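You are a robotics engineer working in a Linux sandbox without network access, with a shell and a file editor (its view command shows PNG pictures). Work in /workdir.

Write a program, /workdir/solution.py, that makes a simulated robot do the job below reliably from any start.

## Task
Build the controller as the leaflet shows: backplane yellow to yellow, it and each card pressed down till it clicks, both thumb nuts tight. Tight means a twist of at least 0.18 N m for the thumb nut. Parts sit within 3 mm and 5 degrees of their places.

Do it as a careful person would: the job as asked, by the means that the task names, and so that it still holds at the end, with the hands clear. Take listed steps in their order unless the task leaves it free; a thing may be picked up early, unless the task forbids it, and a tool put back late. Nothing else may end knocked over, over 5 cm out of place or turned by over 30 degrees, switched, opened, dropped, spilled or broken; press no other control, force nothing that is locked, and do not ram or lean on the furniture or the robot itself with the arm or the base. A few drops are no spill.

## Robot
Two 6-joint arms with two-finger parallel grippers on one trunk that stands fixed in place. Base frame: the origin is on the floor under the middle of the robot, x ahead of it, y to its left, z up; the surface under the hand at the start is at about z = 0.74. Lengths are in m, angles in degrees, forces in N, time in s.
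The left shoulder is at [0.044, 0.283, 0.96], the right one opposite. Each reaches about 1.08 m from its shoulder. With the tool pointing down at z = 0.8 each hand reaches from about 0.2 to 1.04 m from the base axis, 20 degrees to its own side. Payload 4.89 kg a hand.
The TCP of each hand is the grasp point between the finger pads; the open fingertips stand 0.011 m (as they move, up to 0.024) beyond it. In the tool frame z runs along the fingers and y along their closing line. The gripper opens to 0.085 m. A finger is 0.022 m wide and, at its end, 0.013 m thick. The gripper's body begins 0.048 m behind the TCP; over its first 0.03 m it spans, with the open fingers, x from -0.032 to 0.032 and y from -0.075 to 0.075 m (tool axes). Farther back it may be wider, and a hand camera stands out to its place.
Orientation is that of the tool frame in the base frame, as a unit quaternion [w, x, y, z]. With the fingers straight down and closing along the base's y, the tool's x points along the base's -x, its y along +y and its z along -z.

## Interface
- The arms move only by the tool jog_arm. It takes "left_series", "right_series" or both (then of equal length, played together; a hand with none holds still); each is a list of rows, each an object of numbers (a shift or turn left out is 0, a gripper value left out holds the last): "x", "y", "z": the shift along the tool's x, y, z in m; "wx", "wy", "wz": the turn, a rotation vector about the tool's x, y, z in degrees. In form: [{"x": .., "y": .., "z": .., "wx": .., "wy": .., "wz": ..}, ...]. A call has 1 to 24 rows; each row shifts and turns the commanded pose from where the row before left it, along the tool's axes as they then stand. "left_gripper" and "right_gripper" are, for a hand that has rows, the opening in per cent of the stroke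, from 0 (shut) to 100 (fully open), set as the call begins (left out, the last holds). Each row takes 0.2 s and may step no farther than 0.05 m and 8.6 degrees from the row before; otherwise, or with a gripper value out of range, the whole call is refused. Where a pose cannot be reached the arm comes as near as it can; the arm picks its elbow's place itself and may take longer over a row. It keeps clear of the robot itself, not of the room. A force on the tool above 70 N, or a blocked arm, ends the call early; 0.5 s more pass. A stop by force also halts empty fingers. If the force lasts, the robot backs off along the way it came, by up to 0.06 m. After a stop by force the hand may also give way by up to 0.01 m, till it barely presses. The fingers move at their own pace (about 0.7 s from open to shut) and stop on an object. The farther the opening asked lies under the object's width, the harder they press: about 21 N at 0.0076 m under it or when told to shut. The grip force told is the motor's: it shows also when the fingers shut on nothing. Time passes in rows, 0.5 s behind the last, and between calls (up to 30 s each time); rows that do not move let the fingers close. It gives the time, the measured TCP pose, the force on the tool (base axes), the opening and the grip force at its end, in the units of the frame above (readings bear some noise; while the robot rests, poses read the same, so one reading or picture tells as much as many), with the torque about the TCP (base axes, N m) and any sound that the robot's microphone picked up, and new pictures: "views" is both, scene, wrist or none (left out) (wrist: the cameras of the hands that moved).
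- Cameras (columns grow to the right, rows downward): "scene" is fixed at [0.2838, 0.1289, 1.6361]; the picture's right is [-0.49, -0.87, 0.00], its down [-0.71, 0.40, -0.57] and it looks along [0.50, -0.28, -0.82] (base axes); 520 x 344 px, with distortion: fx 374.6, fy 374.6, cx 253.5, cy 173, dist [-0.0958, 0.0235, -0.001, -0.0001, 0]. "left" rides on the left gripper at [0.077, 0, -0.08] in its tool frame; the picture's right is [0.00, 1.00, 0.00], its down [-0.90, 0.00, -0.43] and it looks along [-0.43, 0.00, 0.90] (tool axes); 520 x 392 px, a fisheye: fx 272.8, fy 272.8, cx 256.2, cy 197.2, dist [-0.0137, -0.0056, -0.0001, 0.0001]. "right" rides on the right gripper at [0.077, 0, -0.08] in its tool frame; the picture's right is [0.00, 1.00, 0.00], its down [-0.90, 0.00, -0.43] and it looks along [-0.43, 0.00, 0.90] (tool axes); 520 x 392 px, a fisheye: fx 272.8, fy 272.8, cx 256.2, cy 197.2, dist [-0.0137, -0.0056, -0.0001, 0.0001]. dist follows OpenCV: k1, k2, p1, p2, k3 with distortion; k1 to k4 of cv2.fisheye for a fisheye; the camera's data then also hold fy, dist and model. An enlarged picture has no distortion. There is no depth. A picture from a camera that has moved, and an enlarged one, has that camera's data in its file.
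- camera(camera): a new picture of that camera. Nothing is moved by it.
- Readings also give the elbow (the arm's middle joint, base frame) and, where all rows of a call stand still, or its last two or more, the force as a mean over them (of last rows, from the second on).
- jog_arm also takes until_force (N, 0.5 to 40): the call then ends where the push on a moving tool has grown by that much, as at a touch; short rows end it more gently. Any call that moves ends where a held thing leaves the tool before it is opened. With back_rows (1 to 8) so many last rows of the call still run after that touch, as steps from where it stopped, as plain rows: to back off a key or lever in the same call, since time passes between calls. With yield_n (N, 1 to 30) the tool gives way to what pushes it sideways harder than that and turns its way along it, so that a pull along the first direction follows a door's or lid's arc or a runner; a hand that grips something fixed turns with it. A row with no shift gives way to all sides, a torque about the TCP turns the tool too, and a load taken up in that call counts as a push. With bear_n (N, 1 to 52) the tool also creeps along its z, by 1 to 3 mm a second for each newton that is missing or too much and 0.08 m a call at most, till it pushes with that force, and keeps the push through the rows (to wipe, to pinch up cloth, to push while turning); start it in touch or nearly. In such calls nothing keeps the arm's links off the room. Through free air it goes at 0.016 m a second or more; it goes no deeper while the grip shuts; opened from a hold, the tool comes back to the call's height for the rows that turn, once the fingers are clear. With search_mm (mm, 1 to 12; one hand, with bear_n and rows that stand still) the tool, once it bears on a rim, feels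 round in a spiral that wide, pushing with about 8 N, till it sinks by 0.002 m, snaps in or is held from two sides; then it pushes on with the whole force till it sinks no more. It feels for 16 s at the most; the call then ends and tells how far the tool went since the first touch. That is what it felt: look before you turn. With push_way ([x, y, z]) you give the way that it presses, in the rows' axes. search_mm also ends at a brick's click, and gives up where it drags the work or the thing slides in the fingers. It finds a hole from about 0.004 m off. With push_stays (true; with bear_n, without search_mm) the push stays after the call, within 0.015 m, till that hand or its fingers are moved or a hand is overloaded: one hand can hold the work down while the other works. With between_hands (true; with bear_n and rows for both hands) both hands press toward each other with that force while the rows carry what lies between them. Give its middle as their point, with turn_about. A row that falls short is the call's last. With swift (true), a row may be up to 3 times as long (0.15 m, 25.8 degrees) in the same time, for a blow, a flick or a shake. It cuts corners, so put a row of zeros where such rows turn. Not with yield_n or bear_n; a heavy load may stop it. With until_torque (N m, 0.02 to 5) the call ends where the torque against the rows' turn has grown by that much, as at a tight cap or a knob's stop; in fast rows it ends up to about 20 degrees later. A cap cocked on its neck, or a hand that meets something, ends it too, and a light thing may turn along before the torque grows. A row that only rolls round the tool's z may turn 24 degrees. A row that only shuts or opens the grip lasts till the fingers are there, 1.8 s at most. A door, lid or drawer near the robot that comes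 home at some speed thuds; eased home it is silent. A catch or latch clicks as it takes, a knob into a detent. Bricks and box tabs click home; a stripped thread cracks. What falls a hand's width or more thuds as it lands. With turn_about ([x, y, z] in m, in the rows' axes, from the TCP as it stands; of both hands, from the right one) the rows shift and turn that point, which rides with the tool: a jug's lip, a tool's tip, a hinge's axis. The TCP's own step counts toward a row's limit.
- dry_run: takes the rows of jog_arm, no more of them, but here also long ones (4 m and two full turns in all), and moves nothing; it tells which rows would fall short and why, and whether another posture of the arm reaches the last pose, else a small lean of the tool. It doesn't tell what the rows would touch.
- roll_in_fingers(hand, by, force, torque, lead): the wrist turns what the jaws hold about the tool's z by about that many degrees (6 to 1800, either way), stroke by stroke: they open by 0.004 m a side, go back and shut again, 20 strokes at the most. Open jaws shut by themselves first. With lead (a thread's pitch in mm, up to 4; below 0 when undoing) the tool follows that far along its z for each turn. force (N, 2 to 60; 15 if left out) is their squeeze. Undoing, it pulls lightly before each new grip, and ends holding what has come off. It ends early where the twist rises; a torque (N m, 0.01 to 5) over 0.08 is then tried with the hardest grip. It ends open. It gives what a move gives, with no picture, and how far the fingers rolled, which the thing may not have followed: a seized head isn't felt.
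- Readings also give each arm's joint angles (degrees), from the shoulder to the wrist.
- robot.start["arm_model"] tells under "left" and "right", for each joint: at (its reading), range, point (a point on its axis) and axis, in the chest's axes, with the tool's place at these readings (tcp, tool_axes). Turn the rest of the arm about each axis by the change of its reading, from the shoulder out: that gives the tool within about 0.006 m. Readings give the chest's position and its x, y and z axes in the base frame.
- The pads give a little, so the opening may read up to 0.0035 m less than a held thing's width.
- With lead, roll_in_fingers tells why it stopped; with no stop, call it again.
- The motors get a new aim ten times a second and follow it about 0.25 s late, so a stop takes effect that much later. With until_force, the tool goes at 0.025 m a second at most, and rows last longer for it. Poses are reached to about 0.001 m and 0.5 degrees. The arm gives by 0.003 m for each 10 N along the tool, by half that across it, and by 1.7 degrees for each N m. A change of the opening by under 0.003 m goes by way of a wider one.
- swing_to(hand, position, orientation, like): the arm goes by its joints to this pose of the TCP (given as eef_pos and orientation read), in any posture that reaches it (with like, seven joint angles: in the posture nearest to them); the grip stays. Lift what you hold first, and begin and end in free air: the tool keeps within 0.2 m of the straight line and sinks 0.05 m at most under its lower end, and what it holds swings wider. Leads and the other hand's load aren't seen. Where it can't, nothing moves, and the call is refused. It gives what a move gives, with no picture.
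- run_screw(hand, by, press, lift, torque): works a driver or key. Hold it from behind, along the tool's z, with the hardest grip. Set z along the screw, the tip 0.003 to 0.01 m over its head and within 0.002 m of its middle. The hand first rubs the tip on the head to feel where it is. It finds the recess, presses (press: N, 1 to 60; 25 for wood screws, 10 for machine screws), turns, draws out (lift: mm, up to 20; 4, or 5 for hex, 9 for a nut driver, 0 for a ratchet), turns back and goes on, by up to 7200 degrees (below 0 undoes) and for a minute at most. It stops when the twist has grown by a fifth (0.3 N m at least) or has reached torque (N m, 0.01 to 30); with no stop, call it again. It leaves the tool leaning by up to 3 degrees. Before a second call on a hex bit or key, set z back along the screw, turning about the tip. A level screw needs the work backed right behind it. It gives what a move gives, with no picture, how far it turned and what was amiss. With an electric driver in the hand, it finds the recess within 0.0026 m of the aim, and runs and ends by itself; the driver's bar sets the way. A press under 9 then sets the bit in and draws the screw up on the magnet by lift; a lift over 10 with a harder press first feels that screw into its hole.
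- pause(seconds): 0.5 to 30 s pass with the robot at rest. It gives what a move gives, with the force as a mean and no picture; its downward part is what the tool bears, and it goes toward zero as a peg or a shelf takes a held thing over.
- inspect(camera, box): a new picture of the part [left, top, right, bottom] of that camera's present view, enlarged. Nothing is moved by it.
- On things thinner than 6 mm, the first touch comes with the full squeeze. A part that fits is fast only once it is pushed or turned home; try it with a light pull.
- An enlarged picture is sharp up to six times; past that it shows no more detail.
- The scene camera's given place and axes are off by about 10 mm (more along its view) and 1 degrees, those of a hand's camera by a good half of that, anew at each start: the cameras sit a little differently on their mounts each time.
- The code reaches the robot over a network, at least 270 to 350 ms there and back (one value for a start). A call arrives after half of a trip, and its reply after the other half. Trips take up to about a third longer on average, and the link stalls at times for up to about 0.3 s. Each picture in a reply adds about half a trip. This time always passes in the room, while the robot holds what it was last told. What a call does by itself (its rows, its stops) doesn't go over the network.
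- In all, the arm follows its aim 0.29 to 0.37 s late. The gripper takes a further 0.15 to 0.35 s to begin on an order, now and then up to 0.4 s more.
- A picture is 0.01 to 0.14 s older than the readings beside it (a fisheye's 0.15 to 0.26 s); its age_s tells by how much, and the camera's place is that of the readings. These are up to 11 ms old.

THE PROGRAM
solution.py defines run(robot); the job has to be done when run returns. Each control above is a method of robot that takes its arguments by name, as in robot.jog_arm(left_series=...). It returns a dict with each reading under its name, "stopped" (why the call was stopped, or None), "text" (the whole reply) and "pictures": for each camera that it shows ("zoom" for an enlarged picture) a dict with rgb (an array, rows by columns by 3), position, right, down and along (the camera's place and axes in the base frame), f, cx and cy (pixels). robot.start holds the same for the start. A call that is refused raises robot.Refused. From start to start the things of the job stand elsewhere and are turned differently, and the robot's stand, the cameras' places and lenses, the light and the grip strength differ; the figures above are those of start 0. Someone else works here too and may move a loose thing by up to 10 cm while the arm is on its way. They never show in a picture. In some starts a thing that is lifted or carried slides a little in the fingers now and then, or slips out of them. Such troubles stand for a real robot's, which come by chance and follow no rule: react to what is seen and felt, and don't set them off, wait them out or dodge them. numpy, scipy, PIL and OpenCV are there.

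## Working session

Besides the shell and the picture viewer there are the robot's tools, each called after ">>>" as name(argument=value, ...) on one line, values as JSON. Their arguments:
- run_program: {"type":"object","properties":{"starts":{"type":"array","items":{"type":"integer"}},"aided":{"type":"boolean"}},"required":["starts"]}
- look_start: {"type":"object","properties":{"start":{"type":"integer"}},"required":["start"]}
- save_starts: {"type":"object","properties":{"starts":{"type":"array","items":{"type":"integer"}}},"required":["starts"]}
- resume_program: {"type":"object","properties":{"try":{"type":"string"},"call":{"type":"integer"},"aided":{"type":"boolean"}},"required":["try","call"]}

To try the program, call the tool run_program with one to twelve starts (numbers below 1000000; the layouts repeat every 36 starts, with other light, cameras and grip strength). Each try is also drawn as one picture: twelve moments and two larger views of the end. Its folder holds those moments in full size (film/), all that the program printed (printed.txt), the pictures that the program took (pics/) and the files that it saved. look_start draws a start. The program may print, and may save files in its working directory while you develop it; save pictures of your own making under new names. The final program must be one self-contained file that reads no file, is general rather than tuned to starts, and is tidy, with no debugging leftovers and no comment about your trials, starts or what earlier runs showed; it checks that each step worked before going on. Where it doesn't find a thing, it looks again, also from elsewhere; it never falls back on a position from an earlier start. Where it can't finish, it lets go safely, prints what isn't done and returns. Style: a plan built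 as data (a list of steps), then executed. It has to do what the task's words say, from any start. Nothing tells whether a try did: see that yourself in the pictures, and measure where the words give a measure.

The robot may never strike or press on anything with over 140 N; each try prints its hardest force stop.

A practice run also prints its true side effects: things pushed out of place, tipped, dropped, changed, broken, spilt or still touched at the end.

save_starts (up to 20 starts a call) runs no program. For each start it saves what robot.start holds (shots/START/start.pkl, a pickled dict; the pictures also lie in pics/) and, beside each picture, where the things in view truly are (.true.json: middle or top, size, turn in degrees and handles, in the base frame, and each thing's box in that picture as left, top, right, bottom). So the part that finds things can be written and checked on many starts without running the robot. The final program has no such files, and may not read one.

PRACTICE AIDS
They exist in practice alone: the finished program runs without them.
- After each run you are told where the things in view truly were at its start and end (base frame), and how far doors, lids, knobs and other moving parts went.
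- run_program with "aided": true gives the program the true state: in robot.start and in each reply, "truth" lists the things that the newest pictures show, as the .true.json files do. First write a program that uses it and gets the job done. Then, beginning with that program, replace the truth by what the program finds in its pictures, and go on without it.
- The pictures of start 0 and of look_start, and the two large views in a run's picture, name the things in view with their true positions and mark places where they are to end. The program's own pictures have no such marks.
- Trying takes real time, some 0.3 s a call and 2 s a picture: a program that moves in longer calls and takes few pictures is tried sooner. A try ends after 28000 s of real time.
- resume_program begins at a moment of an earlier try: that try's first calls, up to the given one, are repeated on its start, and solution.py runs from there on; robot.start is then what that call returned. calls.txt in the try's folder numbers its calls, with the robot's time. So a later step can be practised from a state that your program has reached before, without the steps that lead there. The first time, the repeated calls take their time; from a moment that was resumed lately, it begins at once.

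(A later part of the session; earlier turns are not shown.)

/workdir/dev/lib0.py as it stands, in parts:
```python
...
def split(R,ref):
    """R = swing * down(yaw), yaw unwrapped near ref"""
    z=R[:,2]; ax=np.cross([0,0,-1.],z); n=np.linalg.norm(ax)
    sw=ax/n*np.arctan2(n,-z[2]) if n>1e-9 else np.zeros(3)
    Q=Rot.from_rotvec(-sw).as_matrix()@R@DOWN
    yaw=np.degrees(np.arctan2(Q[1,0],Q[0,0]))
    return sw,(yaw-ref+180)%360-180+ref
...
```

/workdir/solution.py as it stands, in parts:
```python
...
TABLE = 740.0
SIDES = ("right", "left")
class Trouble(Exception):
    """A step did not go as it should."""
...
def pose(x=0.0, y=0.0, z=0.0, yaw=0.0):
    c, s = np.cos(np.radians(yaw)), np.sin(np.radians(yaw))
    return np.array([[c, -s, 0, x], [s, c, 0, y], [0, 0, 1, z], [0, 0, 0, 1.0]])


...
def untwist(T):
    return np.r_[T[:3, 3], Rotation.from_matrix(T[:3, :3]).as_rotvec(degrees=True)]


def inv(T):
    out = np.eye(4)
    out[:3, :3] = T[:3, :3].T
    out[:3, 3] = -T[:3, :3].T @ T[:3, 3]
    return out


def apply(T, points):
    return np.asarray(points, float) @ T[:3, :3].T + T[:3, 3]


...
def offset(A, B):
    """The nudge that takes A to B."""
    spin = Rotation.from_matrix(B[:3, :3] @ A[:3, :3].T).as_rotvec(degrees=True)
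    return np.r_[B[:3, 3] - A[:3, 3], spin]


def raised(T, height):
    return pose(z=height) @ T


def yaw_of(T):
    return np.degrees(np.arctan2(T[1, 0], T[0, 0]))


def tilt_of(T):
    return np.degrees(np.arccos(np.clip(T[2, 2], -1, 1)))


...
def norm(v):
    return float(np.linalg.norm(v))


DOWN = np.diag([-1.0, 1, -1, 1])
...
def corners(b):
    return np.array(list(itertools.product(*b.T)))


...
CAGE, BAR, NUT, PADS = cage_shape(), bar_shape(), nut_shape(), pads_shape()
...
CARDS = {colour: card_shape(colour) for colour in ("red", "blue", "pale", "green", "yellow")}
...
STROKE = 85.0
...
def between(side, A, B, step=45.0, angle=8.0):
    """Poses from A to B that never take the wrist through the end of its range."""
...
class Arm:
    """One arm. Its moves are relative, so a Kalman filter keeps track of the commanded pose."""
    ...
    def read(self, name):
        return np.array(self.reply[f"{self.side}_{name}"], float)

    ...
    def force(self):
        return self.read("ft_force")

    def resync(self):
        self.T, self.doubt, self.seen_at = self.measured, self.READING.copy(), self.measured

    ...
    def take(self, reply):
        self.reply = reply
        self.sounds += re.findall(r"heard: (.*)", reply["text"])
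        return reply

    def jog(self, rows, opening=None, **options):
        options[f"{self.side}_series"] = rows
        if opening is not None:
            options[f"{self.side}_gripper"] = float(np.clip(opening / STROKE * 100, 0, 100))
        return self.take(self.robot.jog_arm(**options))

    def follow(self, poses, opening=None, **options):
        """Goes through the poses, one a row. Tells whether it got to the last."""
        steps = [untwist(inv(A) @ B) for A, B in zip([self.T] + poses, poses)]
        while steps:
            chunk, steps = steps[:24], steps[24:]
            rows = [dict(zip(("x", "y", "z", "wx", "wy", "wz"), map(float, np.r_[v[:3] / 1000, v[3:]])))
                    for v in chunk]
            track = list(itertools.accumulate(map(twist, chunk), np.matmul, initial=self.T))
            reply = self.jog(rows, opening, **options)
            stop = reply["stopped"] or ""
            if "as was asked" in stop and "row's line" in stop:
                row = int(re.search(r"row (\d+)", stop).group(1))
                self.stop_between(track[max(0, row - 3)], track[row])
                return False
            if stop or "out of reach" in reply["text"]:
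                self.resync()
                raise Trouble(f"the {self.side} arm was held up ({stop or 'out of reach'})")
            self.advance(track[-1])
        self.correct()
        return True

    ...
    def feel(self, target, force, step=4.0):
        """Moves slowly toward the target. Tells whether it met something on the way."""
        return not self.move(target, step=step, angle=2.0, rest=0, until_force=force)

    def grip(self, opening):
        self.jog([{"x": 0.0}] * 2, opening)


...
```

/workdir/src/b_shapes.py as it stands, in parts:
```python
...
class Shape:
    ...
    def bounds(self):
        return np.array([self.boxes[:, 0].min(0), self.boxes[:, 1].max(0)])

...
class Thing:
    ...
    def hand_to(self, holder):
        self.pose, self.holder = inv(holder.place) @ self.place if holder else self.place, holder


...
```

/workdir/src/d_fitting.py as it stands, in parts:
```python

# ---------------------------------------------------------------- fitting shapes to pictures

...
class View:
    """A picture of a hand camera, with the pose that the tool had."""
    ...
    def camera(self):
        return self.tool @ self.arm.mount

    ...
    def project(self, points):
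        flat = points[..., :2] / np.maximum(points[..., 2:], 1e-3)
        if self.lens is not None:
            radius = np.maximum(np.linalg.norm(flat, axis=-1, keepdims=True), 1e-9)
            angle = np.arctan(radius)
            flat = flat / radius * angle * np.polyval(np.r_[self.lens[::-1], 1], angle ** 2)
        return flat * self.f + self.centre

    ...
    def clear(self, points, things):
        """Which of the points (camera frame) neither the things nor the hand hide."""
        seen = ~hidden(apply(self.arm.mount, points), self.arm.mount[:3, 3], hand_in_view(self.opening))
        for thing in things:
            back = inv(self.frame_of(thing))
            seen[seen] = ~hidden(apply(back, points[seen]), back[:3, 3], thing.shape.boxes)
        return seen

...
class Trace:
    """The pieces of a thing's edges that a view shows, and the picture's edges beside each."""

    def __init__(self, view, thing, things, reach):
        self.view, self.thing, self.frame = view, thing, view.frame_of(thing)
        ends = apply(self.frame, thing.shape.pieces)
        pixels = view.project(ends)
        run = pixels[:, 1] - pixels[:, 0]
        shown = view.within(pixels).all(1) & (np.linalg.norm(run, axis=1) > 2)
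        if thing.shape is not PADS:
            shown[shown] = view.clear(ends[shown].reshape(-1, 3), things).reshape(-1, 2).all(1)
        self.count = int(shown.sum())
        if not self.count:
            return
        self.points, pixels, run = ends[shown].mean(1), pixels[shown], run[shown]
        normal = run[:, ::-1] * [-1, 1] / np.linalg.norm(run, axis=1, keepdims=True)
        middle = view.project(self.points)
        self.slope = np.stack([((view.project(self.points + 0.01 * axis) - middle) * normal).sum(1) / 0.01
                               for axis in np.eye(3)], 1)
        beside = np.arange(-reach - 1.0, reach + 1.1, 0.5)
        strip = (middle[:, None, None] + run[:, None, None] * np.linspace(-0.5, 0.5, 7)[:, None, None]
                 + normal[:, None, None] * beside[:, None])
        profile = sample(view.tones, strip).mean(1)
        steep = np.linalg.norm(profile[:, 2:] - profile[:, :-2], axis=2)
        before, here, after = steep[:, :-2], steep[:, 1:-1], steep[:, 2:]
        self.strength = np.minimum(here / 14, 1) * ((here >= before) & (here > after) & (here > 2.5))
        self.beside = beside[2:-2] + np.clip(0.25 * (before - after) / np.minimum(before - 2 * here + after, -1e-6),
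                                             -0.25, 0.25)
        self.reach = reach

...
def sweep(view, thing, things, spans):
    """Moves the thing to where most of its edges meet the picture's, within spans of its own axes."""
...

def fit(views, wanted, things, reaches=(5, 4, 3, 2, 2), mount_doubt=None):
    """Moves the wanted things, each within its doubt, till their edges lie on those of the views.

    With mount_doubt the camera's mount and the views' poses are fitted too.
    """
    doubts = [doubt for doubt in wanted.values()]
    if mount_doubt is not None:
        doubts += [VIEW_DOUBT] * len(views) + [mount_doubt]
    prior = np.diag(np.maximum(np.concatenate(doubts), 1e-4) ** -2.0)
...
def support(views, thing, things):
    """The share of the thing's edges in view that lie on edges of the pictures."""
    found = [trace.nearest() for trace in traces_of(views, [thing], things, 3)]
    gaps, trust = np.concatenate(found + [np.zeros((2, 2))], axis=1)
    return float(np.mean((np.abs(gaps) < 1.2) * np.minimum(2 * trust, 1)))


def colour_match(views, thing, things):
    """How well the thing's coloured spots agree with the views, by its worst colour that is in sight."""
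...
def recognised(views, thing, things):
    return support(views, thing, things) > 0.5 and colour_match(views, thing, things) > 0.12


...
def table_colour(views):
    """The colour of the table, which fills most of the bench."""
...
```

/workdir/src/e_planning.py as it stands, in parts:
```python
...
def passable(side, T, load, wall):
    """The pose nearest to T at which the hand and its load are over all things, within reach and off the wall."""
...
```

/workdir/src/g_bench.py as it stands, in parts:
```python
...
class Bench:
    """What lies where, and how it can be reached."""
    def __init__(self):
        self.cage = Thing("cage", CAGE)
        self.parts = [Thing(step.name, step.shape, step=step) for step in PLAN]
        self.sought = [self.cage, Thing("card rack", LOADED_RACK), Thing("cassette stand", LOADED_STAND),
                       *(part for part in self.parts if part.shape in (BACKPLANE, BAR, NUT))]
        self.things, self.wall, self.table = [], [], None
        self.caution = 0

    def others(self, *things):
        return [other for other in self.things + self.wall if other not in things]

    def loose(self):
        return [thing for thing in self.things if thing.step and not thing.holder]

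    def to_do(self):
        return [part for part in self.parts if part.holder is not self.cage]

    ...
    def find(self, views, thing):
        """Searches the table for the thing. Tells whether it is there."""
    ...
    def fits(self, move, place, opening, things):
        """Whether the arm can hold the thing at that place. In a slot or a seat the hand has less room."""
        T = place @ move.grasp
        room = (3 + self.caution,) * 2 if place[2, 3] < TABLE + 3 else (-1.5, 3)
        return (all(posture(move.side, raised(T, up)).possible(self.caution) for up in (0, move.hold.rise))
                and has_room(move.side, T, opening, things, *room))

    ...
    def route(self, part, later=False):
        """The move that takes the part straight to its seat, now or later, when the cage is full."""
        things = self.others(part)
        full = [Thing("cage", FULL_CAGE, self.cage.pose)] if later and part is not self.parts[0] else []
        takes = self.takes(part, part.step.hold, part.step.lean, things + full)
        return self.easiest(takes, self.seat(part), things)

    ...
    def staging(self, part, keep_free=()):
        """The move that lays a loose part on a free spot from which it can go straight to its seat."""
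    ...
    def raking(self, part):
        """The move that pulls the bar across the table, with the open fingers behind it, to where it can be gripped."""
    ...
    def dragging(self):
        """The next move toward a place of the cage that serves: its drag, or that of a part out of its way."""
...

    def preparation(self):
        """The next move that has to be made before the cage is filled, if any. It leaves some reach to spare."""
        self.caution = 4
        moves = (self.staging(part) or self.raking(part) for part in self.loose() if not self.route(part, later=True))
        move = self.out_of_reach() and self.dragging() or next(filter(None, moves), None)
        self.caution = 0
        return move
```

```bash
cd /workdir && cat > src/h_job.py <<'E'


# ---------------------------------------------------------------- the job

PARK = {"right": pose(520, -480, 1050) @ DOWN, "left": pose(520, 480, 1050) @ DOWN}
LOOKOUTS = ({"right": ((760, -260), (760, -520)), "left": ((760, 260), (760, 0))},
            {"left": ((680, -120), (840, 130)), "right": ((840, -130), (840, -400), (660, -620))})
HOVER = 25
MISSES = ((0, 0), (0, 0), (0.8, 0), (-0.8, 0), (0, 1.2), (0, -1.2))


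class Job:
    """Carries out the plan."""

    def __init__(self, robot):
        self.robot, self.bench = robot, Bench()
        self.arms = {side: Arm(robot, side) for side in SIDES}
        self.arm = self.arms["left"]
        self.lenses = {side: View(arm, robot.start["pictures"][side]) for side, arm in self.arms.items()}

    @property
    def load(self):
        return [thing for thing in self.bench.things if thing.holder is self.arm]

    # ---- moving

    def travel(self, target, opening=None):
        """Goes up, and over all things to above the target."""
        arm = self.arm
        way = [passable(arm.side, T, self.load, self.bench.wall) for T in [arm.T] + between(arm.side, arm.T, target)]
        if norm(offset(arm.T, way[0])) > 1:
            arm.move(way[0], step=20)
        arm.move(*way[1:], rest=2, opening=opening)

    def creep(self, target, force=6.0):
        """Goes slowly to a pose near things."""
        if not self.arm.move(target, step=5.0, angle=2.0, rest=2, until_force=force):
            raise Trouble("something is in the way")

    def use(self, side):
        """Parks the other arm."""
        if self.arm.side != side:
            self.travel(PARK[self.arm.side])
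        self.arm = self.arms[side]

    # ---- looking

    def wide_view(self):
        return View(self.arm, self.robot.camera(camera=self.arm.side)["pictures"][self.arm.side])

    def enlarged(self, middle, size):
        left, top = np.clip(np.subtract(middle, size / 2), 0, (520 - size, 392 - size)).astype(int).tolist()
        reply = self.robot.inspect(camera=self.arm.side, box=[left, top, left + size, top + size])
        return View(self.arm, reply["pictures"]["zoom"])

    def close_up(self, thing, margin):
        """An enlarged view of the thing and of that much around it."""
        frame = inv(self.arm.T @ self.arm.mount) @ thing.place
        points = apply(frame, corners(thing.shape.bounds + np.outer([-margin, margin], [1, 1, 0])))
        pixels = np.clip(self.lenses[self.arm.side].project(points), (70, 10), (450, 370))
        return self.enlarged((pixels.min(0) + pixels.max(0)) / 2, int(np.clip(np.ptp(pixels, axis=0).max(), 110, 360)))

    def calibrate(self):
        for shift in (0, 130, 260):
            self.travel(pose(x=shift) @ PARK[self.arm.side], STROKE)
            if calibrate(self.enlarged((256, 197), 340)) > 0.7:
                return
        raise Trouble(f"the {self.arm.side} camera does not show its fingers")

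    def survey(self):
        """Calibrates both cameras and finds all things."""
        self.calibrate()
        self.use("right")
        self.calibrate()
        views = []
        for lookouts in LOOKOUTS:
            for side, points in lookouts.items():
                self.use(side)
                for x, y in points:
                    self.travel(pose(x, y, 1050) @ DOWN)
                    views.append(self.wide_view())
                self.arm.table_colour = table_colour([view for view in views if view.arm is self.arm])
            self.bench.survey(views)
            if not self.bench.sought:
                return
        raise Trouble("can't find the " + ", ".join(thing.name for thing in self.bench.sought))

    def locate(self, thing, span=12):
        """Corrects the place of a thing that stands on the table, and looks around if it isn't there."""
        things, before = self.bench.things, thing.pose
        view = self.close_up(thing, span + 10)
        sweep(view, thing, things, (span, span, 0, 0, 0, 0 if thing.shape is NUT else span / 3))
        fit([view], {thing: ON_TABLE}, things)
        if recognised([view], thing, things):
            return
        thing.pose = before
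        self.look_for(thing)
        raise Trouble(f"the {thing.name} lay elsewhere")

    def look_for(self, thing):
        """Searches for the thing from above and around its last place."""
        views = []
        for shifts in (((-60, -70), (-60, 70)), ((30, 0), (-150, 0)), ((0, -220), (0, 220))):
            for shift in shifts:
                self.travel(pose(*thing.place[:2, 3] + shift, 1030) @ DOWN)
                views.append(self.wide_view())
            if self.bench.find(views, thing):
                return
        raise Trouble(f"can't find the {thing.name}")

    def check_grip(self, view, part):
        """Corrects the pose of the held part. The pads leave it free only in their own plane."""
        closing = np.abs(part.pose[1, :3]) > 0.7
        doubt = np.r_[np.where(closing, 0.3, 2.0), np.where(closing, 1.0, 0.25)]
        fit([view], {part: doubt}, self.bench.things, (8, 6, 4, 3, 2, 2))

    # ---- taking

    def reach_for(self, move):
        """Brings the open fingers to the thing."""
        bench, thing, opening = self.bench, move.thing, move.hold.opening

        def place():
            return thing.place @ pose(yaw=move.spin)

        self.use(move.side)
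        self.travel(place() @ move.grasp, opening)
        self.locate(thing.holder or thing)
        if not bench.fits(move, place(), opening, bench.others(thing)):
            raise Trouble(f"the {thing.name} needs another grip")
        self.travel(place() @ move.grasp)
        self.creep(raised(place() @ move.grasp, HOVER))
        if thing.holder:
            fit([self.close_up(thing, 10)], {thing: (1.5, 1.5, 0.7, 0.3, 0.5, 0.5)}, bench.things, (8, 6, 4, 3, 2, 2))
        else:
            self.locate(thing, 4)
        self.arm.move(raised(place() @ move.grasp, HOVER))
        if self.arm.feel(place() @ move.grasp, 4, 2.5):
            raise Trouble(f"the fingers don't get around the {thing.name}")

    def grasp(self, move):
        self.reach_for(move)
        arm, thing = self.arm, move.thing
        arm.grip(0)
        if not -4 < arm.width - move.hold.width < 2:
            arm.grip(move.hold.opening)
            raise Trouble(f"the fingers missed the {thing.name}")
        thing.pose = thing.pose @ pose(yaw=move.spin)
        thing.hand_to(arm)
        thing.pose = inv(move.grasp)

    def let_go(self, thing, opening, holder=None):
        self.arm.grip(opening)
        thing.hand_to(holder)
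        self.arm.move(raised(self.arm.T, HOVER), step=8)

    # ---- putting

    def height_over(self, target):
        return self.arm.T[2, 3] - target[2, 3]

    def lay_down(self, move, goal):
        target = goal @ inv(move.thing.pose)
        self.travel(target)
        self.creep(raised(target, 8))
        self.arm.feel(raised(target, -4), 3, 1.5)
        self.let_go(move.thing, move.hold.opening)
        move.thing.pose = pose(*move.thing.pose[:2, 3], TABLE, yaw_of(move.thing.pose))

    def insert(self, part, holder, seat, entry):
        """Slides the held part down to its seat in the holder, till it touches. Gives the tool's pose there."""
        arm = self.arm

        def target(miss=(0, 0)):
            return holder.pose @ pose(*miss) @ seat @ inv(part.pose)

        self.travel(target())
        self.locate(holder)
        self.travel(target())
        for miss in MISSES:
            self.creep(raised(target(), entry + 6))
            view = self.close_up(part, 35)
            fit([view], {holder: (2, 2, 0.7, 0.1, 0.1, 0.4)}, self.bench.things, (8, 6, 4, 3, 2, 2))
            self.check_grip(view, part)
            end = target(miss)
            arm.move(raised(end, entry + 6), step=5)
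            for height, step in ((max(entry - 6, 0), 1.5), (9, 4), (-2.5, 1.2)):
                if self.height_over(end) > height and arm.feel(raised(end, height), 3, step):
                    break
            if self.height_over(end) < 3:
                return end
            arm.move(raised(arm.T, 5), step=5)
        raise Trouble(f"the {part.name} doesn't go in")

    def press(self):
        """Presses down by small steps, no harder than a latch needs."""
        arm = self.arm
        for _ in range(12):
            if "snap" in arm.sounds or arm.force[2] > 9:
                break
            arm.move(raised(arm.T, -0.7), rest=3)
        return "snap" in arm.sounds

    def screw(self):
        """Runs the nut down and tightens it."""
        arm = self.arm
        arm.jog([{"x": 0.0}] * 3, bear_n=5)
        for _ in range(8):
            stop = arm.take(self.robot.roll_in_fingers(hand=arm.side, by=1800, lead=1.0, torque=0.3))["stopped"]
            if stop:
                break
        arm.resync()
        return "torque asked for" in (stop or "")

    def install(self, move):
        """Takes a part to its seat in the cage and makes it fast."""
        part, step, cage = move.thing, move.thing.step, self.bench.cage
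        seat = inv(cage.pose) @ move.goal
        self.grasp(move)
        self.arm.move(raised(self.arm.T, move.hold.rise), step=10)
        self.arm.sounds.clear()
        self.insert(part, cage, seat, step.entry)
        fast = self.press() if step.finish == "click" else self.screw() if step.finish == "screw" else True
        self.let_go(part, move.hold.release, cage)
        part.pose = seat
        if not fast:
            raise Trouble(f"the {part.name} isn't fast")

    def shift(self, move):
        """Takes a thing to another place on the table."""
        thing, arm = move.thing, self.arms[move.side]
        if move.manner == "rake":
            self.reach_for(move)
            pull = (move.goal @ move.grasp - arm.T)[:2, 3]
            arm.feel(pose(*pull) @ arm.T, 8, 5)
            thing.pose = pose(*pull * (1 - RAKE_GAP / norm(pull))) @ thing.pose
            arm.move(raised(arm.T, HOVER), step=8)
            return
        self.grasp(move)
        if move.manner == "drag":
            arm.feel(pose(*(move.goal - thing.place)[:2, 3]) @ arm.T, 20, 5)
            self.let_go(thing, move.hold.release)
            self.locate(thing)
        else:
            arm.move(raised(arm.T, move.hold.rise), step=10)
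            self.lay_down(move, move.goal)

    # ---- the whole

    def advance(self):
        """Makes the next move: one that makes room, or the next step of the plan."""
        bench, part = self.bench, self.bench.to_do()[0]
        move = bench.preparation() if part is bench.parts[0] else None
        if move:
            return self.shift(move)
        move = bench.route(part)
        if move:
            return self.install(move)
        move = part in bench.loose() and (bench.staging(part) or bench.raking(part)) or bench.dragging()
        if not move:
            raise Trouble(f"the {part.name} is out of reach")
        self.shift(move)

    def build(self):
        self.survey()
        troubles = 0
        while self.bench.to_do() and troubles < 6:
            try:
                self.advance()
            except Trouble as trouble:
                print(f"{trouble}; trying again")
                troubles += 1
                if self.load:
                    raise
                self.arm.move(raised(self.arm.T, HOVER), step=8)
        self.travel(PARK[self.arm.side])
E
cat > src/z_run.py <<'E'


def run(robot):
    job = Job(robot)
    try:
        job.build()
    except Trouble as trouble:
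        print(f"Stopped: {trouble}.")
    left = [part.name for part in job.bench.to_do()]
    print("Not done: " + ", ".join(left) if left else "The controller is built.")
E
python3 - <<'E'
import re
p='/workdir/src/d_fitting.py';s=open(p).read()
s=s.replace('''        ends = apply(self.frame, thing.shape.pieces)
''','''        riders = [apply(rider.pose, rider.shape.pieces) for rider in things if rider.holder is thing]
        ends = apply(self.frame, np.concatenate([thing.shape.pieces] + riders))
''')
s=s.replace('''"""The pieces of a thing's edges that a view shows, and the picture's edges beside each."""''','''"""The pieces of edge that a view shows of a thing and of what it holds, and the picture's edges beside each."""''')
open(p,'w').write(s)
E
cat > dev/hook.py <<'E'


# ================================================================ dev hook
import pickle, time, traceback, functools
np.set_printoptions(suppress=True, precision=1, linewidth=200)
DEV = dict(job=None, n=0, t=0, truth=[])
def _state(job):
    def h(t): return None if t.holder is None else t.holder.side if isinstance(t.holder, Arm) else job.bench.things.index(t.holder)
    names = {id(v): k for k, v in globals().items() if isinstance(v, Shape)} | {id(v): f"CARDS['{k}']" for k, v in CARDS.items()}
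    return dict(things=[(t.name, names[id(t.shape)], t.pose.copy(), h(t), job.bench.parts.index(t) if t in job.bench.parts else None) for t in job.bench.things],
                arms={s: (a.T.copy(), a.mount.copy(), a.table_colour, a.width) for s, a in job.arms.items()}, side=job.arm.side)
class _Robot:
    def __init__(s, robot): s.r = robot; s.start = robot.start; s.Refused = robot.Refused; s.calls = 0
    def __getattr__(s, name):
        def call(**kw):
            reply = getattr(s.r, name)(**kw); s.calls += 1
            DEV['t'] = reply.get('time', DEV['t'])
            odd = [l[:170] for l in reply['text'].split('\n') if l.startswith(('heard', 'fingers rolled')) or (l.startswith('stopped') and 'as was asked' not in l)]
            if odd: say('   !', *odd)
            if name in ('camera', 'inspect'):
                t = reply.get('truth'); t = t['things'] if isinstance(t, dict) else t
                DEV['truth'] = t or []
                pic = list(reply['pictures'].values())[0]
                pickle.dump(dict(pic=pic, state=_state(DEV['job']), truth=t, call=s.calls), open(f"view{DEV['n']:03}.pkl", 'wb')); DEV['n'] += 1
            return reply
        return call
def say(*a): print(f"[{DEV['job'].robot.calls} {DEV['t']:.0f}s v{DEV['n'] - 1}]", *a, flush=True)
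def err(thing):
    c = apply(thing.place, thing.shape.bounds.mean(0)); best = None
    for t in DEV['truth']:
        if thing.name.split()[0] in t['name'] and (thing.name != 'card rack'):
            d = c - np.array(t['centre']) * 1000
            if best is None or norm(d) < norm(best[0]): best = d, (yaw_of(thing.place) - t['yaw'] + 90) % 180 - 90, t['tilt']
    return '' if best is None else f"err {best[0]} yaw {best[1]:.1f} tilt {best[2]}"
_fit = fit
def fit(views, wanted, things, *a, **k):
    before = {t: t.pose for t in wanted}
    _fit(views, wanted, things, *a, **k)
    if len(views) == 1 and 'mount_doubt' not in k:
        for t in wanted:
            say('  fit', t.name, 'HELD' if isinstance(t.holder, Arm) else '', untwist(inv(before[t]) @ t.pose), f"sup {support(views, t, things):.2f} col {colour_match(views, t, things):.2f}", err(t))
def _trace(cls, name, show):
    f = getattr(cls, name)
    @functools.wraps(f)
    def g(self, *a, **k):
        t0 = time.process_time(); out = f(self, *a, **k); text = show(self, a, out, time.process_time() - t0)
        if text: say(text)
        return out
    setattr(cls, name, g)
def _mv(m):
    if not m: return 'none'
    return f"{m.manner} {m.thing.name} {m.side} lean {180 - tilt_of(m.grasp):.0f} from {m.thing.place[:2, 3].round()} to {m.goal[:2, 3].round()}"
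_trace(Bench, 'preparation', lambda s, a, o, t: f"prep {_mv(o)} {t:.0f}s")
_trace(Arm, 'feel', lambda s, a, o, t: o and f"  touch {s.T[2, 3] - a[0][2, 3]:.1f} short F {s.force}")
_trace(Arm, 'grip', lambda s, a, o, t: a[0] == 0 and f"  grip w {s.width:.1f} F {s.force}")
_trace(Job, 'press', lambda s, a, o, t: f"  press {o} F {s.arm.force}")
_trace(Job, 'insert', lambda s, a, o, t: f"  in at {s.height_over(o):.1f}")
_install = Job.install
def _inst(self, move):
    say('==', _mv(move)); pickle.dump(dict(state=_state(self), table=self.bench.table, wall=[w.shape.boxes for w in self.bench.wall]), open(f"state{self.robot.calls:03}.pkl", 'wb'))
    return _install(self, move)
Job.install = _inst
_init = Job.__init__
def _ini(self, robot):
    DEV['job'] = self; _init(self, _Robot(robot))
Job.__init__ = _ini
E
cat > tools/build.py <<'E'
import sys,glob
parts=sorted(glob.glob('/workdir/src/*.py'))
open('/workdir/solution.py','w').write((''.join(open(p).read() for p in parts+sys.argv[1:])).rstrip()+'\n')
E
python3 tools/build.py dev/hook.py && python3 -c "import solution"
```

```text
(no output)
```

>>> run_program(starts=[0,1,5], aided=true)

```text
start 0: the program ran to its end; ended at 632 s after 265 calls; force stops 0; side effects: cc filter is still touched; picture: runs/022_start0/film.png
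truly, at the start (base frame, m): card cage middle [0.712, -0.15, 0.799], turned 119.0 degrees; fan cassette middle [0.86, -0.405, 0.792], turned -90.0 degrees; air filter middle [0.86, -0.355, 0.792], turned -90.0 degrees; retaining bar middle [0.885, -0.136, 0.745], turned 103.0 degrees; backplane middle [0.705, -0.486, 0.746], turned -53.0 degrees; red plug-in card middle [0.74, 0.129, 0.788], turned -90.0 degrees; blue plug-in card middle [0.74, 0.234, 0.788], turned -90.0 degrees; white plug-in card middle [0.74, 0.064, 0.788], turned -90.0 degrees; green plug-in card middle [0.74, 0.2, 0.788], turned -90.0 degrees; green plug-in card middle [0.74, 0.098, 0.788], turned -90.0 degrees; yellow plug-in card middle [0.74, 0.164, 0.788], turned -90.0 degrees; thumb nut middle [0.907, 0.066, 0.747], turned 131.0 degrees; thumb nut middle [0.994, 0.095, 0.747], turned -70.0 degrees
truly, at the end (base frame, m): card cage middle [0.712, -0.15, 0.799], turned 119.0 degrees; fan cassette middle [0.86, -0.405, 0.792], turned -90.0 degrees; air filter middle [0.537, -0.15, 0.97], turned -90.0 degrees; retaining bar middle [0.885, -0.136, 0.745], turned 103.0 degrees; backplane middle [0.725, -0.175, 0.757], turned 119.0 degrees; red plug-in card middle [0.758, -0.233, 0.799], turned 119.0 degrees; blue plug-in card middle [0.745, -0.211, 0.799], turned 119.0 degrees; white plug-in card middle [0.732, -0.187, 0.799], turned 119.0 degrees; green plug-in card middle [0.718, -0.162, 0.799], turned 119.0 degrees; green plug-in card middle [0.705, -0.138, 0.799], turned 119.0 degrees; yellow plug-in card middle [0.69, -0.111, 0.799], turned 119.0 degrees; thumb nut middle [0.787, -0.031, 0.747], turned 131.0 degrees; thumb nut middle [0.874, 0.293, 0.747], turned -49.0 degrees
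1s v32]   fit green card  [ 0.2  0.5  0.   0.  -0.1 -0.3] sup 0.91 col 0.97 err [0.3 1.  0. ] yaw 0.3 tilt 1
[191 468s v32]   grip w 11.8 F [ 0.4 -0.2  0.4]
[195 478s v33]   fit cage  [-0.5 -0.3 -0.8  0.2 -0.  -0.1] sup 0.93 col 0.86 err [-0.  -0.9  1.1] yaw 0.1 tilt 0
[198 486s v34]   fit cage  [ 0.2 -0.1 -1.3  0.1 -0.  -0.2] sup 0.89 col 0.00 err [ 0.  -0.7 -0.2] yaw -0.1 tilt 0
[198 486s v34]   fit green card HELD [-0.1  0.1 -0.3 -0.   0.1  0.1] sup 0.92 col 0.62 err [ 1.1 -0.7 -1.5] yaw 0.2 tilt 1
[201 493s v34]   touch 22.5 short F [ 0.5 -0.1 -0.9]
[204 496s v35]   fit cage  [-0.6 -0.4  0.7  0.   0.1  0.2] sup 0.87 col 0.00 err [ 0.7 -0.8  0.5] yaw 0.1 tilt 0
[204 496s v35]   fit green card HELD [ 0.1  0.3 -0.2  0.1 -0.1 -0.1] sup 0.92 col 0.62 err [ 1.  -0.5 -0.7] yaw -0.1 tilt 1
[208 506s v35]    ! heard: snap, snap
[208 506s v35]   touch 2.3 short F [-2.  -0.4 -1.9]
[208 506s v35]   in at -0.2
[216 520s v35]   press False F [-1.1  1.  10.2]
the green card isn't fast; trying again
[219 526s v35] == carry yellow card left lean 0 from [739. 168.] to [ 692. -114.]
[222 533s v36]   fit card rack  [-0.   0.1 -0.5  0.1 -0.2 -0. ] sup 0.90 col 0.54 
[225 538s v37]   fit yellow card  [ 0.3  0.2  0.3  0.1 -0.2 -0.3] sup 0.92 col 0.99 err [-0.6  2.1  1. ] yaw 0.2 tilt 1
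[228 545s v37]   grip w 12.1 F [-0.2 -0.2  0.7]
[232 555s v38]   fit cage  [-0.7 -0.3 -0.1 -0.  -0.  -0.2] sup 0.91 col 0.86 err [-0.   1.   0.4] yaw -0.0 tilt 0
[235 563s v39]   fit cage  [-0.5  0.2  0.   0.  -0.   0.3] sup 0.86 col 0.00 err [0.1 0.4 0.4] yaw 0.2 tilt 0
[235 563s v39]   fit yellow card HELD [ 0.   0.9 -0.4  0.4 -0.  -0. ] sup 0.96 col 0.86 err [ 2.1 -1.6 -0.3] yaw -0.1 tilt 0
[239 573s v39]   touch 3.9 short F [0.1 0.3 0.8]
[239 573s v39]   in at 1.4
[241 576s v39]    ! heard: snap
[241 576s v39]   press True F [2.3 0.8 4.2]
[242 578s v39]    ! heard: pop
[243 580s v39] == carry air filter right lean 0 from [ 860. -356.] to [661. -59.]
[247 590s v40]   fit cassette stand  [ 0.1  0.3  1.1 -0.2 -0.  -0.1] sup 0.94 col 0.74 err [  0.1  25.4 -32.8] yaw -0.1 tilt 0
[250 596s v41]   fit air filter  [ 0.4  0.5  0.4 -0.   0.1 -0.1] sup 0.96 col 0.91 err [ 0.8  0.  -0.2] yaw -0.2 tilt 0
[253 602s v41]   grip w 8.0 F [ 0.  -0.1  0.2]
[257 613s v42]   fit cage  [ 1.2 -0.2  2.2 -0.1  0.2  0.4] sup 0.89 col 0.00 err [ 0.9 -1.1  2.6] yaw -0.4 tilt 0
the cage lay elsewhere; trying again
Stopped: the cage lay elsewhere.
Not done: air filter, fan cassette, retaining bar, thumb nut, thumb nut

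start 1: the program ran to its end; ended at 755 s after 324 calls; force stops 0; side effects: cc filter is still touched; picture: runs/022_start1/film.png
truly, at the start (base frame, m): card cage middle [0.762, -0.164, 0.799], turned -80.0 degrees; fan cassette middle [0.91, -0.405, 0.792], turned -90.0 degrees; air filter middle [0.91, -0.355, 0.792], turned -90.0 degrees; retaining bar middle [0.935, -0.029, 0.745], turned -87.0 degrees; backplane middle [0.797, -0.515, 0.746], turned 153.0 degrees; red plug-in card middle [0.79, 0.129, 0.788], turned -90.0 degrees; blue plug-in card middle [0.79, 0.234, 0.788], turned -90.0 degrees; white plug-in card middle [0.79, 0.064, 0.788], turned -90.0 degrees; green plug-in card middle [0.79, 0.2, 0.788], turned -90.0 degrees; green plug-in card middle [0.79, 0.098, 0.788], turned -90.0 degrees; yellow plug-in card middle [0.79, 0.164, 0.788], turned -90.0 degrees; thumb nut middle [1.009, 0.116, 0.747], turned 30.0 degrees; thumb nut middle [0.947, 0.183, 0.747], turned -48.0 degrees
truly, at the end (base frame, m): card cage middle [0.762, -0.163, 0.799], turned -80.0 degrees; fan cassette middle [0.91, -0.405, 0.792], turned -90.0 degrees; air filter middle [0.779, -0.266, 0.813], turned -80.0 degrees; retaining bar middle [0.935, -0.029, 0.745], turned -87.0 degrees; backplane middle [0.757, -0.136, 0.757], turned -80.0 degrees; red plug-in card middle [0.746, -0.07, 0.799], turned -80.0 degrees; blue plug-in card middle [0.75, -0.095, 0.799], turned -80.0 degrees; white plug-in card middle [0.755, -0.122, 0.799], turned -80.0 degrees; green plug-in card middle [0.759, -0.15, 0.799], turned -80.0 degrees; green plug-in card middle [0.764, -0.177, 0.799], turned -80.0 degrees; yellow plug-in card middle [0.769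, -0.207, 0.799], turned -80.0 degrees; thumb nut middle [0.693, -0.354, 0.747], turned 29.0 degrees; thumb nut middle [0.876, 0.329, 0.747], turned -29.0 degrees; leaflet middle [1.156, -0.225, 0.873], turned -101.0 degrees
ouch 3.5 short F [-0.2 -0.4  0.3]
[275 664s v47]   in at 1.0
[277 667s v47]    ! heard: snap
[277 667s v47]   press True F [ 0.6 -3.1  2.2]
[279 672s v47] == carry air filter right lean 0 from [ 908. -358.] to [ 779. -265.]
[282 676s v48]   fit cassette stand  [ 0.2  0.   0.3 -0.1 -0.  -0.3] sup 0.89 col 0.80 err [ -0.4  23.5 -32.8] yaw -0.1 tilt 0
[285 682s v49]   fit air filter  [-0.5  0.5 -0.2 -0.  -0.2  1.2] sup 0.52 col 0.99 err [ 0.2 -0.7 -0.9] yaw 1.1 tilt 0
[288 688s v49]   grip w 8.6 F [-0.3  1.   0.7]
[292 696s v50]   fit cage  [-0.2  0.5 -0.4  0.1  0.   0.1] sup 0.90 col 1.00 err [-0.8  1.4 -0.1] yaw -0.5 tilt 0
[295 706s v51]   fit cage  [0.9 1.  0.3 0.  0.1 0.1] sup 0.86 col 0.00 err [0.4 0.6 0.3] yaw -0.3 tilt 0
[295 706s v51]   fit air filter HELD [-0.4 -0.6  1.2 -0.2  0.3 -0.3] sup 0.83 col 0.97 err [ 0.   0.9 -0.1] yaw 0.2 tilt 0
[297 711s v51]   touch 5.1 short F [0.6 0.6 0.1]
[300 714s v52]   fit cage  [ 0.  -0.   0.3 -0.  -0.  -0.1] sup 0.88 col 0.00 err [0.4 0.6 0.6] yaw -0.4 tilt 0
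[300 714s v52]   fit air filter HELD [ 0.1  0.2 -0.1  0.1 -0.   0.1] sup 0.83 col 0.97 err [-0.   1.   0.7] yaw -0.3 tilt 0
[302 719s v52]   touch 2.0 short F [-1.   0.   0.3]
[305 722s v53]   fit cage  [-0.7  0.2 -0.4  0.1 -0.  -0.1] sup 0.87 col 0.00 err [0.5 1.3 0.2] yaw -0.6 tilt 0
[305 722s v53]   fit air filter HELD [ 0.1 -0.  -0.1 -0.1 -0.1  0.1] sup 0.84 col 0.95 err [-0.2  1.9 -0.1] yaw -0.4 tilt 0
[307 727s v53]   touch 3.7 short F [0.2 0.6 0. ]
[310 730s v54]   fit cage  [ 0.2 -0.4  0.4 -0.1  0.   0.2] sup 0.87 col 0.00 err [0.1 1.  0.6] yaw -0.3 tilt 0
[310 730s v54]   fit air filter HELD [-0.  -0.   0.1 -0.1 -0.   0. ] sup 0.80 col 0.94 err [ 0.6  1.7 -0.1] yaw -0.5 tilt 0
[312 735s v54]   touch 3.8 short F [-1.  -0.3 -0.4]
[315 738s v55]   fit cage  [-0.7 -0.5  0.7 -0.   0.   0.2] sup 0.86 col 0.00 err [-0.5  1.6  1.3] yaw -0.1 tilt 0
[315 738s v55]   fit air filter HELD [ 0.1 -0.   0.1  0.  -0.1  0. ] sup 0.83 col 0.95 err [-0.5  1.4  1.3] yaw -0.3 tilt 0
[317 742s v55]   touch 4.5 short F [-1.4 -0.8  0.5]
[320 745s v56]   fit cage  [ 0.4  0.3 -0.5 -0.   0.1 -0.3] sup 0.87 col 0.00 err [-0.1  1.2  0.8] yaw -0.4 tilt 0
[320 745s v56]   fit air filter HELD [ 0.   0.5 -0.5  0.1 -0.1 -0. ] sup 0.84 col 0.96 err [-0.2  1.2 -0.6] yaw -0.2 tilt 0
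[323 753s v56]   touch 3.8 short F [ 0.9  0.9 -1.1]
the air filter doesn't go in; trying again
Stopped: the air filter doesn't go in.
Not done: air filter, fan cassette, retaining bar, thumb nut, thumb nut

start 5: the program ran to its end; ended at 397 s after 107 calls; force stops 0; side effects: none; picture: runs/022_start5/film.png
truly, at the start (base frame, m): card cage middle [0.726, -0.148, 0.799], turned -102.0 degrees; fan cassette middle [0.86, -0.405, 0.792], turned -90.0 degrees; air filter middle [0.86, -0.355, 0.792], turned -90.0 degrees; retaining bar middle [0.893, -0.1, 0.745], turned 96.0 degrees; backplane middle [0.697, -0.446, 0.746], turned -64.0 degrees; red plug-in card middle [0.74, 0.129, 0.788], turned -90.0 degrees; blue plug-in card middle [0.74, 0.234, 0.788], turned -90.0 degrees; white plug-in card middle [0.74, 0.064, 0.788], turned -90.0 degrees; green plug-in card middle [0.74, 0.2, 0.788], turned -90.0 degrees; green plug-in card middle [0.74, 0.098, 0.788], turned -90.0 degrees; yellow plug-in card middle [0.74, 0.164, 0.788], turned -90.0 degrees; thumb nut middle [0.939, 0.246, 0.747], turned -172.0 degrees; thumb nut middle [0.901, -0.279, 0.747], turned 177.0 degrees
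truly, at the end (base frame, m): card cage middle [0.725, -0.147, 0.799], turned -102.0 degrees; fan cassette middle [0.86, -0.405, 0.792], turned -90.0 degrees; air filter middle [0.86, -0.355, 0.792], turned -90.0 degrees; retaining bar middle [0.893, -0.1, 0.745], turned 96.0 degrees; backplane middle [0.731, -0.119, 0.757], turned -102.0 degrees; red plug-in card middle [0.745, -0.054, 0.799], turned -102.0 degrees; blue plug-in card middle [0.74, -0.078, 0.799], turned -102.0 degrees; white plug-in card middle [0.74, 0.064, 0.788], turned -90.0 degrees; green plug-in card middle [0.74, 0.2, 0.788], turned -90.0 degrees; green plug-in card middle [0.74, 0.098, 0.788], turned -90.0 degrees; yellow plug-in card middle [0.74, 0.164, 0.788], turned -90.0 degrees; thumb nut middle [0.939, 0.246, 0.747], turned -172.0 degrees; thumb nut middle [0.901, -0.279, 0.747], turned 177.0 degrees
s v9] == carry red card left lean 0 from [737. 134.] to [744. -51.]
[48 134s v10]   fit card rack  [-0.4 -0.3 -0.8 -0.2  0.3 -0.4] sup 0.75 col 0.95 
[51 142s v11]   fit red card  [ 0.4  1.2  0.3 -0.   0.2 -0.3] sup 0.35 col 0.99 err [ 0.8  2.6 -1. ] yaw 0.0 tilt 1
[54 149s v11]   grip w 12.0 F [0.3 0.3 0.8]
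[58 156s v12]   fit cage  [-0.3 -0.5 -0.1 -0.1 -0.1  0.3] sup 0.84 col 0.98 err [-1.1 -1.2  0.5] yaw 0.3 tilt 0
[61 165s v13]   fit cage  [-0.9  0.8  0.3 -0.   0.  -0.3] sup 0.83 col 0.97 err [-0.2 -0.5  0.8] yaw -0.0 tilt 0
[61 165s v13]   fit red card HELD [ 0.2 -0.7  0.5  0.2  0.   0.3] sup 0.69 col 0.99 err [ 0.   1.8 -0.5] yaw 0.6 tilt 1
[65 175s v13]   touch 5.7 short F [ 0.8  0.7 -0.7]
[68 180s v14]   fit cage  [-0.  -0.2 -1.5 -0.1 -0.  -0.1] sup 0.82 col 0.95 err [-0.3 -0.4 -0.7] yaw -0.1 tilt 0
[68 180s v14]   fit red card HELD [-0.1 -0.2  0.2 -0.1 -0.   0.2] sup 0.89 col 1.00 err [ 0.1  1.6 -1.9] yaw 0.2 tilt 1
[72 190s v14]    ! heard: snap
[72 190s v14]   touch 3.0 short F [ 0.4 -1.1 -1.2]
[72 190s v14]   in at 0.5
[72 190s v14]   press True F [ 0.4 -1.1 -1.2]
[74 195s v14] == carry blue card left lean 0 from [739. 234.] to [739. -80.]
[77 200s v15]   fit card rack  [-0.9  0.1  0.8  0.1  0.3  0.1] sup 0.83 col 0.91 
[80 206s v16]   fit blue card  [ 0.2  0.5 -0.3 -0.1  0.1  0.1] sup 0.89 col 0.99 err [-0.7 -1.2  0.6] yaw 0.5 tilt 1
[83 213s v16]   grip w 12.1 F [0.4 0.8 0.1]
[87 221s v17]   fit cage  [-0.3 -0.3 -0.7 -0.  -0.   0.3] sup 0.85 col 0.98 err [-0.2  0.2 -1.4] yaw 0.3 tilt 0
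[90 230s v18]   fit cage  [ 0.5  0.6  1.1  0.  -0.1 -0.2] sup 0.82 col 0.98 err [ 0.3 -0.3 -0.3] yaw 0.0 tilt 0
[90 230s v18]   fit blue card HELD [ 0.1  1.  -1.1 -0.   0.1  0.3] sup 0.91 col 0.99 err [-0.1 -0.5 -1. ] yaw 0.5 tilt 0
[94 241s v18]    ! heard: snap
[94 241s v18]   touch 3.7 short F [-0.4 -0.8 -1.3]
[94 241s v18]   in at 1.2
[94 241s v18]   press True F [-0.4 -0.8 -1.3]
[95 242s v18]    ! heard: pop
[96 245s v18] == carry white card right lean 0 from [740.  64.] to [ 734. -106.]
[100 255s v19]   fit card rack  [-0.7 -0.4 -1.4 -0.2  0.1 -0.4] sup 0.90 col 0.85 
the white card needs another grip; trying again
the white card is out of reach; trying again
the white card is out of reach; trying again
the white card is out of reach; trying again
the white card is out of reach; trying again
the white card is out of reach; trying again
Not done: white card, green card, green card, yellow card, air filter, fan cassette, retaining bar, thumb nut, thumb nut
```

```bash
cd /workdir; grep -v " fit " runs/022_start0/printed.txt | cut -c1-120; grep "!\|press\|==" runs/022_start1/printed.txt | cut -c1-120; head -22 runs/022_start5/printed.txt | cut -c1-150
```

```text
[14 24s v5] prep carry thumb nut left lean 5 from [907.  68.] to [786. -30.] 3s
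[23 73s v7]   grip w 26.8 F [-0.3  0.3  0.8]
[29 90s v7]   touch 4.7 short F [ 0.2 -0.4  0.5]
[31 94s v7] prep carry thumb nut left lean 20 from [993.  98.] to [876. 294.] 3s
[41 119s v9]   grip w 26.3 F [0.7 0.7 1.3]
[47 136s v9]   touch 3.8 short F [ 0.8 -0.5  0.9]
[49 139s v9] prep none 3s
[49 139s v9] == carry backplane right lean 0 from [ 705. -487.] to [ 725. -174.]
[60 171s v11]   grip w 38.6 F [ 0.6 -0.1 -0.1]
[71 198s v13]   touch 2.7 short F [-0.7  0.  -0.8]
[71 198s v13]   in at 2.7
[76 206s v13]    ! heard: snap
[76 206s v13]   press True F [-5.   1.   4.1]
[78 210s v13] == carry red card right lean 0 from [739. 134.] to [ 760. -236.]
[87 231s v15]   grip w 11.7 F [ 0.4  0.3 -0.4]
[98 259s v17]   touch 3.0 short F [-0.2 -0.3  0.4]
[98 259s v17]   in at 0.5
[101 264s v17]    ! heard: snap
[101 264s v17]   press True F [ 0.6 -0.1  3.8]
[103 268s v17] == carry blue card right lean 20 from [742. 235.] to [ 746. -211.]
[112 288s v19]   grip w 12.3 F [ 0.  -0.2 -0.1]
[123 316s v21]   touch 3.1 short F [-0.6  0.4  0.5]
[123 316s v21]   in at 0.6
[126 321s v21]    ! heard: snap
[126 321s v21]   press True F [ 0.1 -0.6  4.1]
[128 325s v21] == carry white card right lean 0 from [741.  65.] to [ 732. -187.]
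[137 346s v23]   grip w 11.9 F [0.  0.3 0. ]
[148 374s v25]    ! heard: snap
[148 374s v25]   touch 2.3 short F [ 0.  -0.4 -1.3]
[148 374s v25]   in at -0.2
[148 374s v25]   press True F [ 0.  -0.4 -1.3]
[149 376s v25]    ! heard: pop
[150 378s v25] == carry green card left lean 0 from [741. 201.] to [ 720. -163.]
[160 399s v27]   grip w 12.1 F [-0.2  0.7  0.5]
[171 427s v29]   touch 6.6 short F [-0.1  0.8  1. ]
[178 441s v30]   touch 1.8 short F [ 0.8 -0.1  0.5]
[178 441s v30]   in at -0.7
[180 445s v30]    ! heard: snap
[180 445s v30]   press True F [-2.   1.3  2. ]
[181 446s v30]    ! heard: pop
[182 448s v30] == carry green card left lean 0 from [740. 101.] to [ 706. -138.]
[191 468s v32]   grip w 11.8 F [ 0.4 -0.2  0.4]
[201 493s v34]   touch 22.5 short F [ 0.5 -0.1 -0.9]
[208 506s v35]    ! heard: snap, snap
[208 506s v35]   touch 2.3 short F [-2.  -0.4 -1.9]
[208 506s v35]   in at -0.2
[216 520s v35]   press False F [-1.1  1.  10.2]
the green card isn't fast; trying again
[219 526s v35] == carry yellow card left lean 0 from [739. 168.] to [ 692. -114.]
[228 545s v37]   grip w 12.1 F [-0.2 -0.2  0.7]
[239 573s v39]   touch 3.9 short F [0.1 0.3 0.8]
[239 573s v39]   in at 1.4
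[241 576s v39]    ! heard: snap
[241 576s v39]   press True F [2.3 0.8 4.2]
[242 578s v39]    ! heard: pop
[243 580s v39] == carry air filter right lean 0 from [ 860. -356.] to [661. -59.]
[253 602s v41]   grip w 8.0 F [ 0.  -0.1  0.2]
the cage lay elsewhere; trying again
Stopped: the cage lay elsewhere.
Not done: air filter, fan cassette, retaining bar, thumb nut, thumb nut
[59 203s v11] == carry backplane right lean 0 from [ 796. -517.] to [ 757. -139.]
[81 261s v15]    ! heard: snap
[81 261s v15]   press True F [-0.4  1.8 -2.7]
[83 265s v15] == carry red card left lean 0 from [789. 131.] to [745. -68.]
[107 318s v19]    ! heard: snap
[107 318s v19]   press True F [1.4 0.4 3. ]
[109 322s v19] == carry blue card left lean 0 from [791. 238.] to [752. -94.]
[144 393s v25]    ! heard: snap
[144 393s v25]   press True F [-1.   4.   3.7]
[145 395s v25]    ! heard: pop
[146 397s v25] == carry white card right lean 5 from [790.  66.] to [ 754. -121.]
[167 446s v29]    ! heard: snap
[167 446s v29]   press True F [-1.5 -0.1 -0.7]
[168 448s v29]    ! heard: pop
[169 450s v29] == carry green card left lean 5 from [794. 201.] to [ 760. -149.]
[206 524s v35]    ! heard: snap
[206 524s v35]   press True F [-1.8  2.6  3.7]
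[208 529s v35] == carry green card right lean 0 from [786.  99.] to [ 763. -177.]
[213 543s v36] == carry green card right lean 5 from [790. 100.] to [ 763. -177.]
[235 588s v40]    ! heard: snap
[235 588s v40]   press True F [3.  0.  3.2]
[237 592s v40] == carry yellow card right lean 15 from [790. 168.] to [ 768. -204.]
[277 667s v47]    ! heard: snap
[277 667s v47]   press True F [ 0.6 -3.1  2.2]
[279 672s v47] == carry air filter right lean 0 from [ 908. -358.] to [ 779. -265.]
[14 25s v5] prep none 3s
[14 25s v5] == carry backplane right lean 0 from [ 693. -446.] to [ 729. -118.]
[17 62s v6]   fit backplane  [-0.3 -0.   0.7 -0.1  0.  -0.4] sup 0.88 col 0.64 err [-0.9  0.2 -0.3] yaw 0.1 tilt 0
[21 73s v7]   fit backplane  [-0.1 -0.3 -0.4 -0.1  0.1  0.2] sup 0.95 col 0.86 err [-1.2  0.2 -0.8] yaw 0.3 tilt 0
[24 80s v7]   grip w 38.6 F [0.2 0.  0.8]
[28 88s v8]   fit cage  [-0.1 -0.7  0.8  0.  -0.  -0. ] sup 0.91 col 0.99 err [-1.8  1.1 -0.6] yaw -0.1 tilt 0
[32 99s v9]   fit cage  [ 0.6 -0.5  1.1  0.  -0.   0. ] sup 0.43 col 0.98 err [-2.4  0.7  0.5] yaw -0.1 tilt 0
[32 99s v9]   fit backplane HELD [-0.   1.2  0.4 -0.6  0.2 -0.1] sup 0.89 col 0.85 err [ 1.   0.2 -0.7] yaw -0.2 tilt 0
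[34 104s v9]   touch 2.7 short F [ 3.4 -0.3 -1.7]
[34 104s v9]   in at 2.7
[42 119s v9]    ! heard: snap
[42 119s v9]   press True F [ 3.  -2.4  5.9]
[44 124s v9] == carry red card left lean 0 from [737. 134.] to [744. -51.]
[48 134s v10]   fit card rack  [-0.4 -0.3 -0.8 -0.2  0.3 -0.4] sup 0.75 col 0.95 
[51 142s v11]   fit red card  [ 0.4  1.2  0.3 -0.   0.2 -0.3] sup 0.35 col 0.99 err [ 0.8  2.6 -1. ] yaw 0.0 tilt 1
[54 149s v11]   grip w 12.0 F [0.3 0.3 0.8]
[58 156s v12]   fit cage  [-0.3 -0.5 -0.1 -0.1 -0.1  0.3] sup 0.84 col 0.98 err [-1.1 -1.2  0.5] yaw 0.3 tilt 0
[61 165s v13]   fit cage  [-0.9  0.8  0.3 -0.   0.  -0.3] sup 0.83 col 0.97 err [-0.2 -0.5  0.8] yaw -0.0 tilt 0
[61 165s v13]   fit red card HELD [ 0.2 -0.7  0.5  0.2  0.   0.3] sup 0.69 col 0.99 err [ 0.   1.8 -0.5] yaw 0.6 tilt 1
[65 175s v13]   touch 5.7 short F [ 0.8  0.7 -0.7]
[68 180s v14]   fit cage  [-0.  -0.2 -1.5 -0.1 -0.  -0.1] sup 0.82 col 0.95 err [-0.3 -0.4 -0.7] yaw -0.1 tilt 0
[68 180s v14]   fit red card HELD [-0.1 -0.2  0.2 -0.1 -0.   0.2] sup 0.89 col 1.00 err [ 0.1  1.6 -1.9] yaw 0.2 tilt 1
```

```bash
cd /workdir && cat > dev/x1.py <<'E'


def run(robot):
    np.set_printoptions(suppress=True, precision=1, linewidth=200)
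    a = Arm(robot, "left")
    def show(tag):
        r = a.reply
        print(tag, r['time'], 'd', offset(a.T, a.measured)[:3], 'Ftool', a.T[:3,:3].T@a.force, 'M', (a.T[:3,:3].T@a.read('wrist_torque'))*100, 'w', round(a.width, 1), a.read('finger_force'), *[l[:100] for l in r['text'].split('\n') if l.startswith(('heard',))])
    a.jog([{'x':0.}]*5); show('still')
    T0 = a.T.copy()
    a.grip(15.5); show('open')
    a.jog([{'x':0.}]*5); show('still')
    a.move(raised(T0, 25), step=5); show('up')
    a.grip(0)
    u = np.array([np.cos(np.radians(-102)), np.sin(np.radians(-102))])
    for name, dx, h in (('red', -28, 12), ('blue', 0, 12)):
        T = pose(*u*dx) @ T0
        a.move(raised(T, 25)); a.move(raised(T, h+2), step=3)
        for k in range(10):
            a.move(raised(a.T, -0.7), rest=3)
            if a.force[2] > 1.5 or a.sounds: show(name)
            a.sounds.clear()
            if a.force[2] > 7: break
        a.move(raised(T, 25), step=5)
E
cat > tools/bx.sh <<'E'
#!/bin/bash
# build an experiment: all src but z_run + given files
cd /workdir; cat $(ls src/[a-y]*.py) "$@" > solution.py; python3 -c "import solution"
E
chmod +x tools/bx.sh; tools/bx.sh dev/x1.py
```

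```text
(no output)
```

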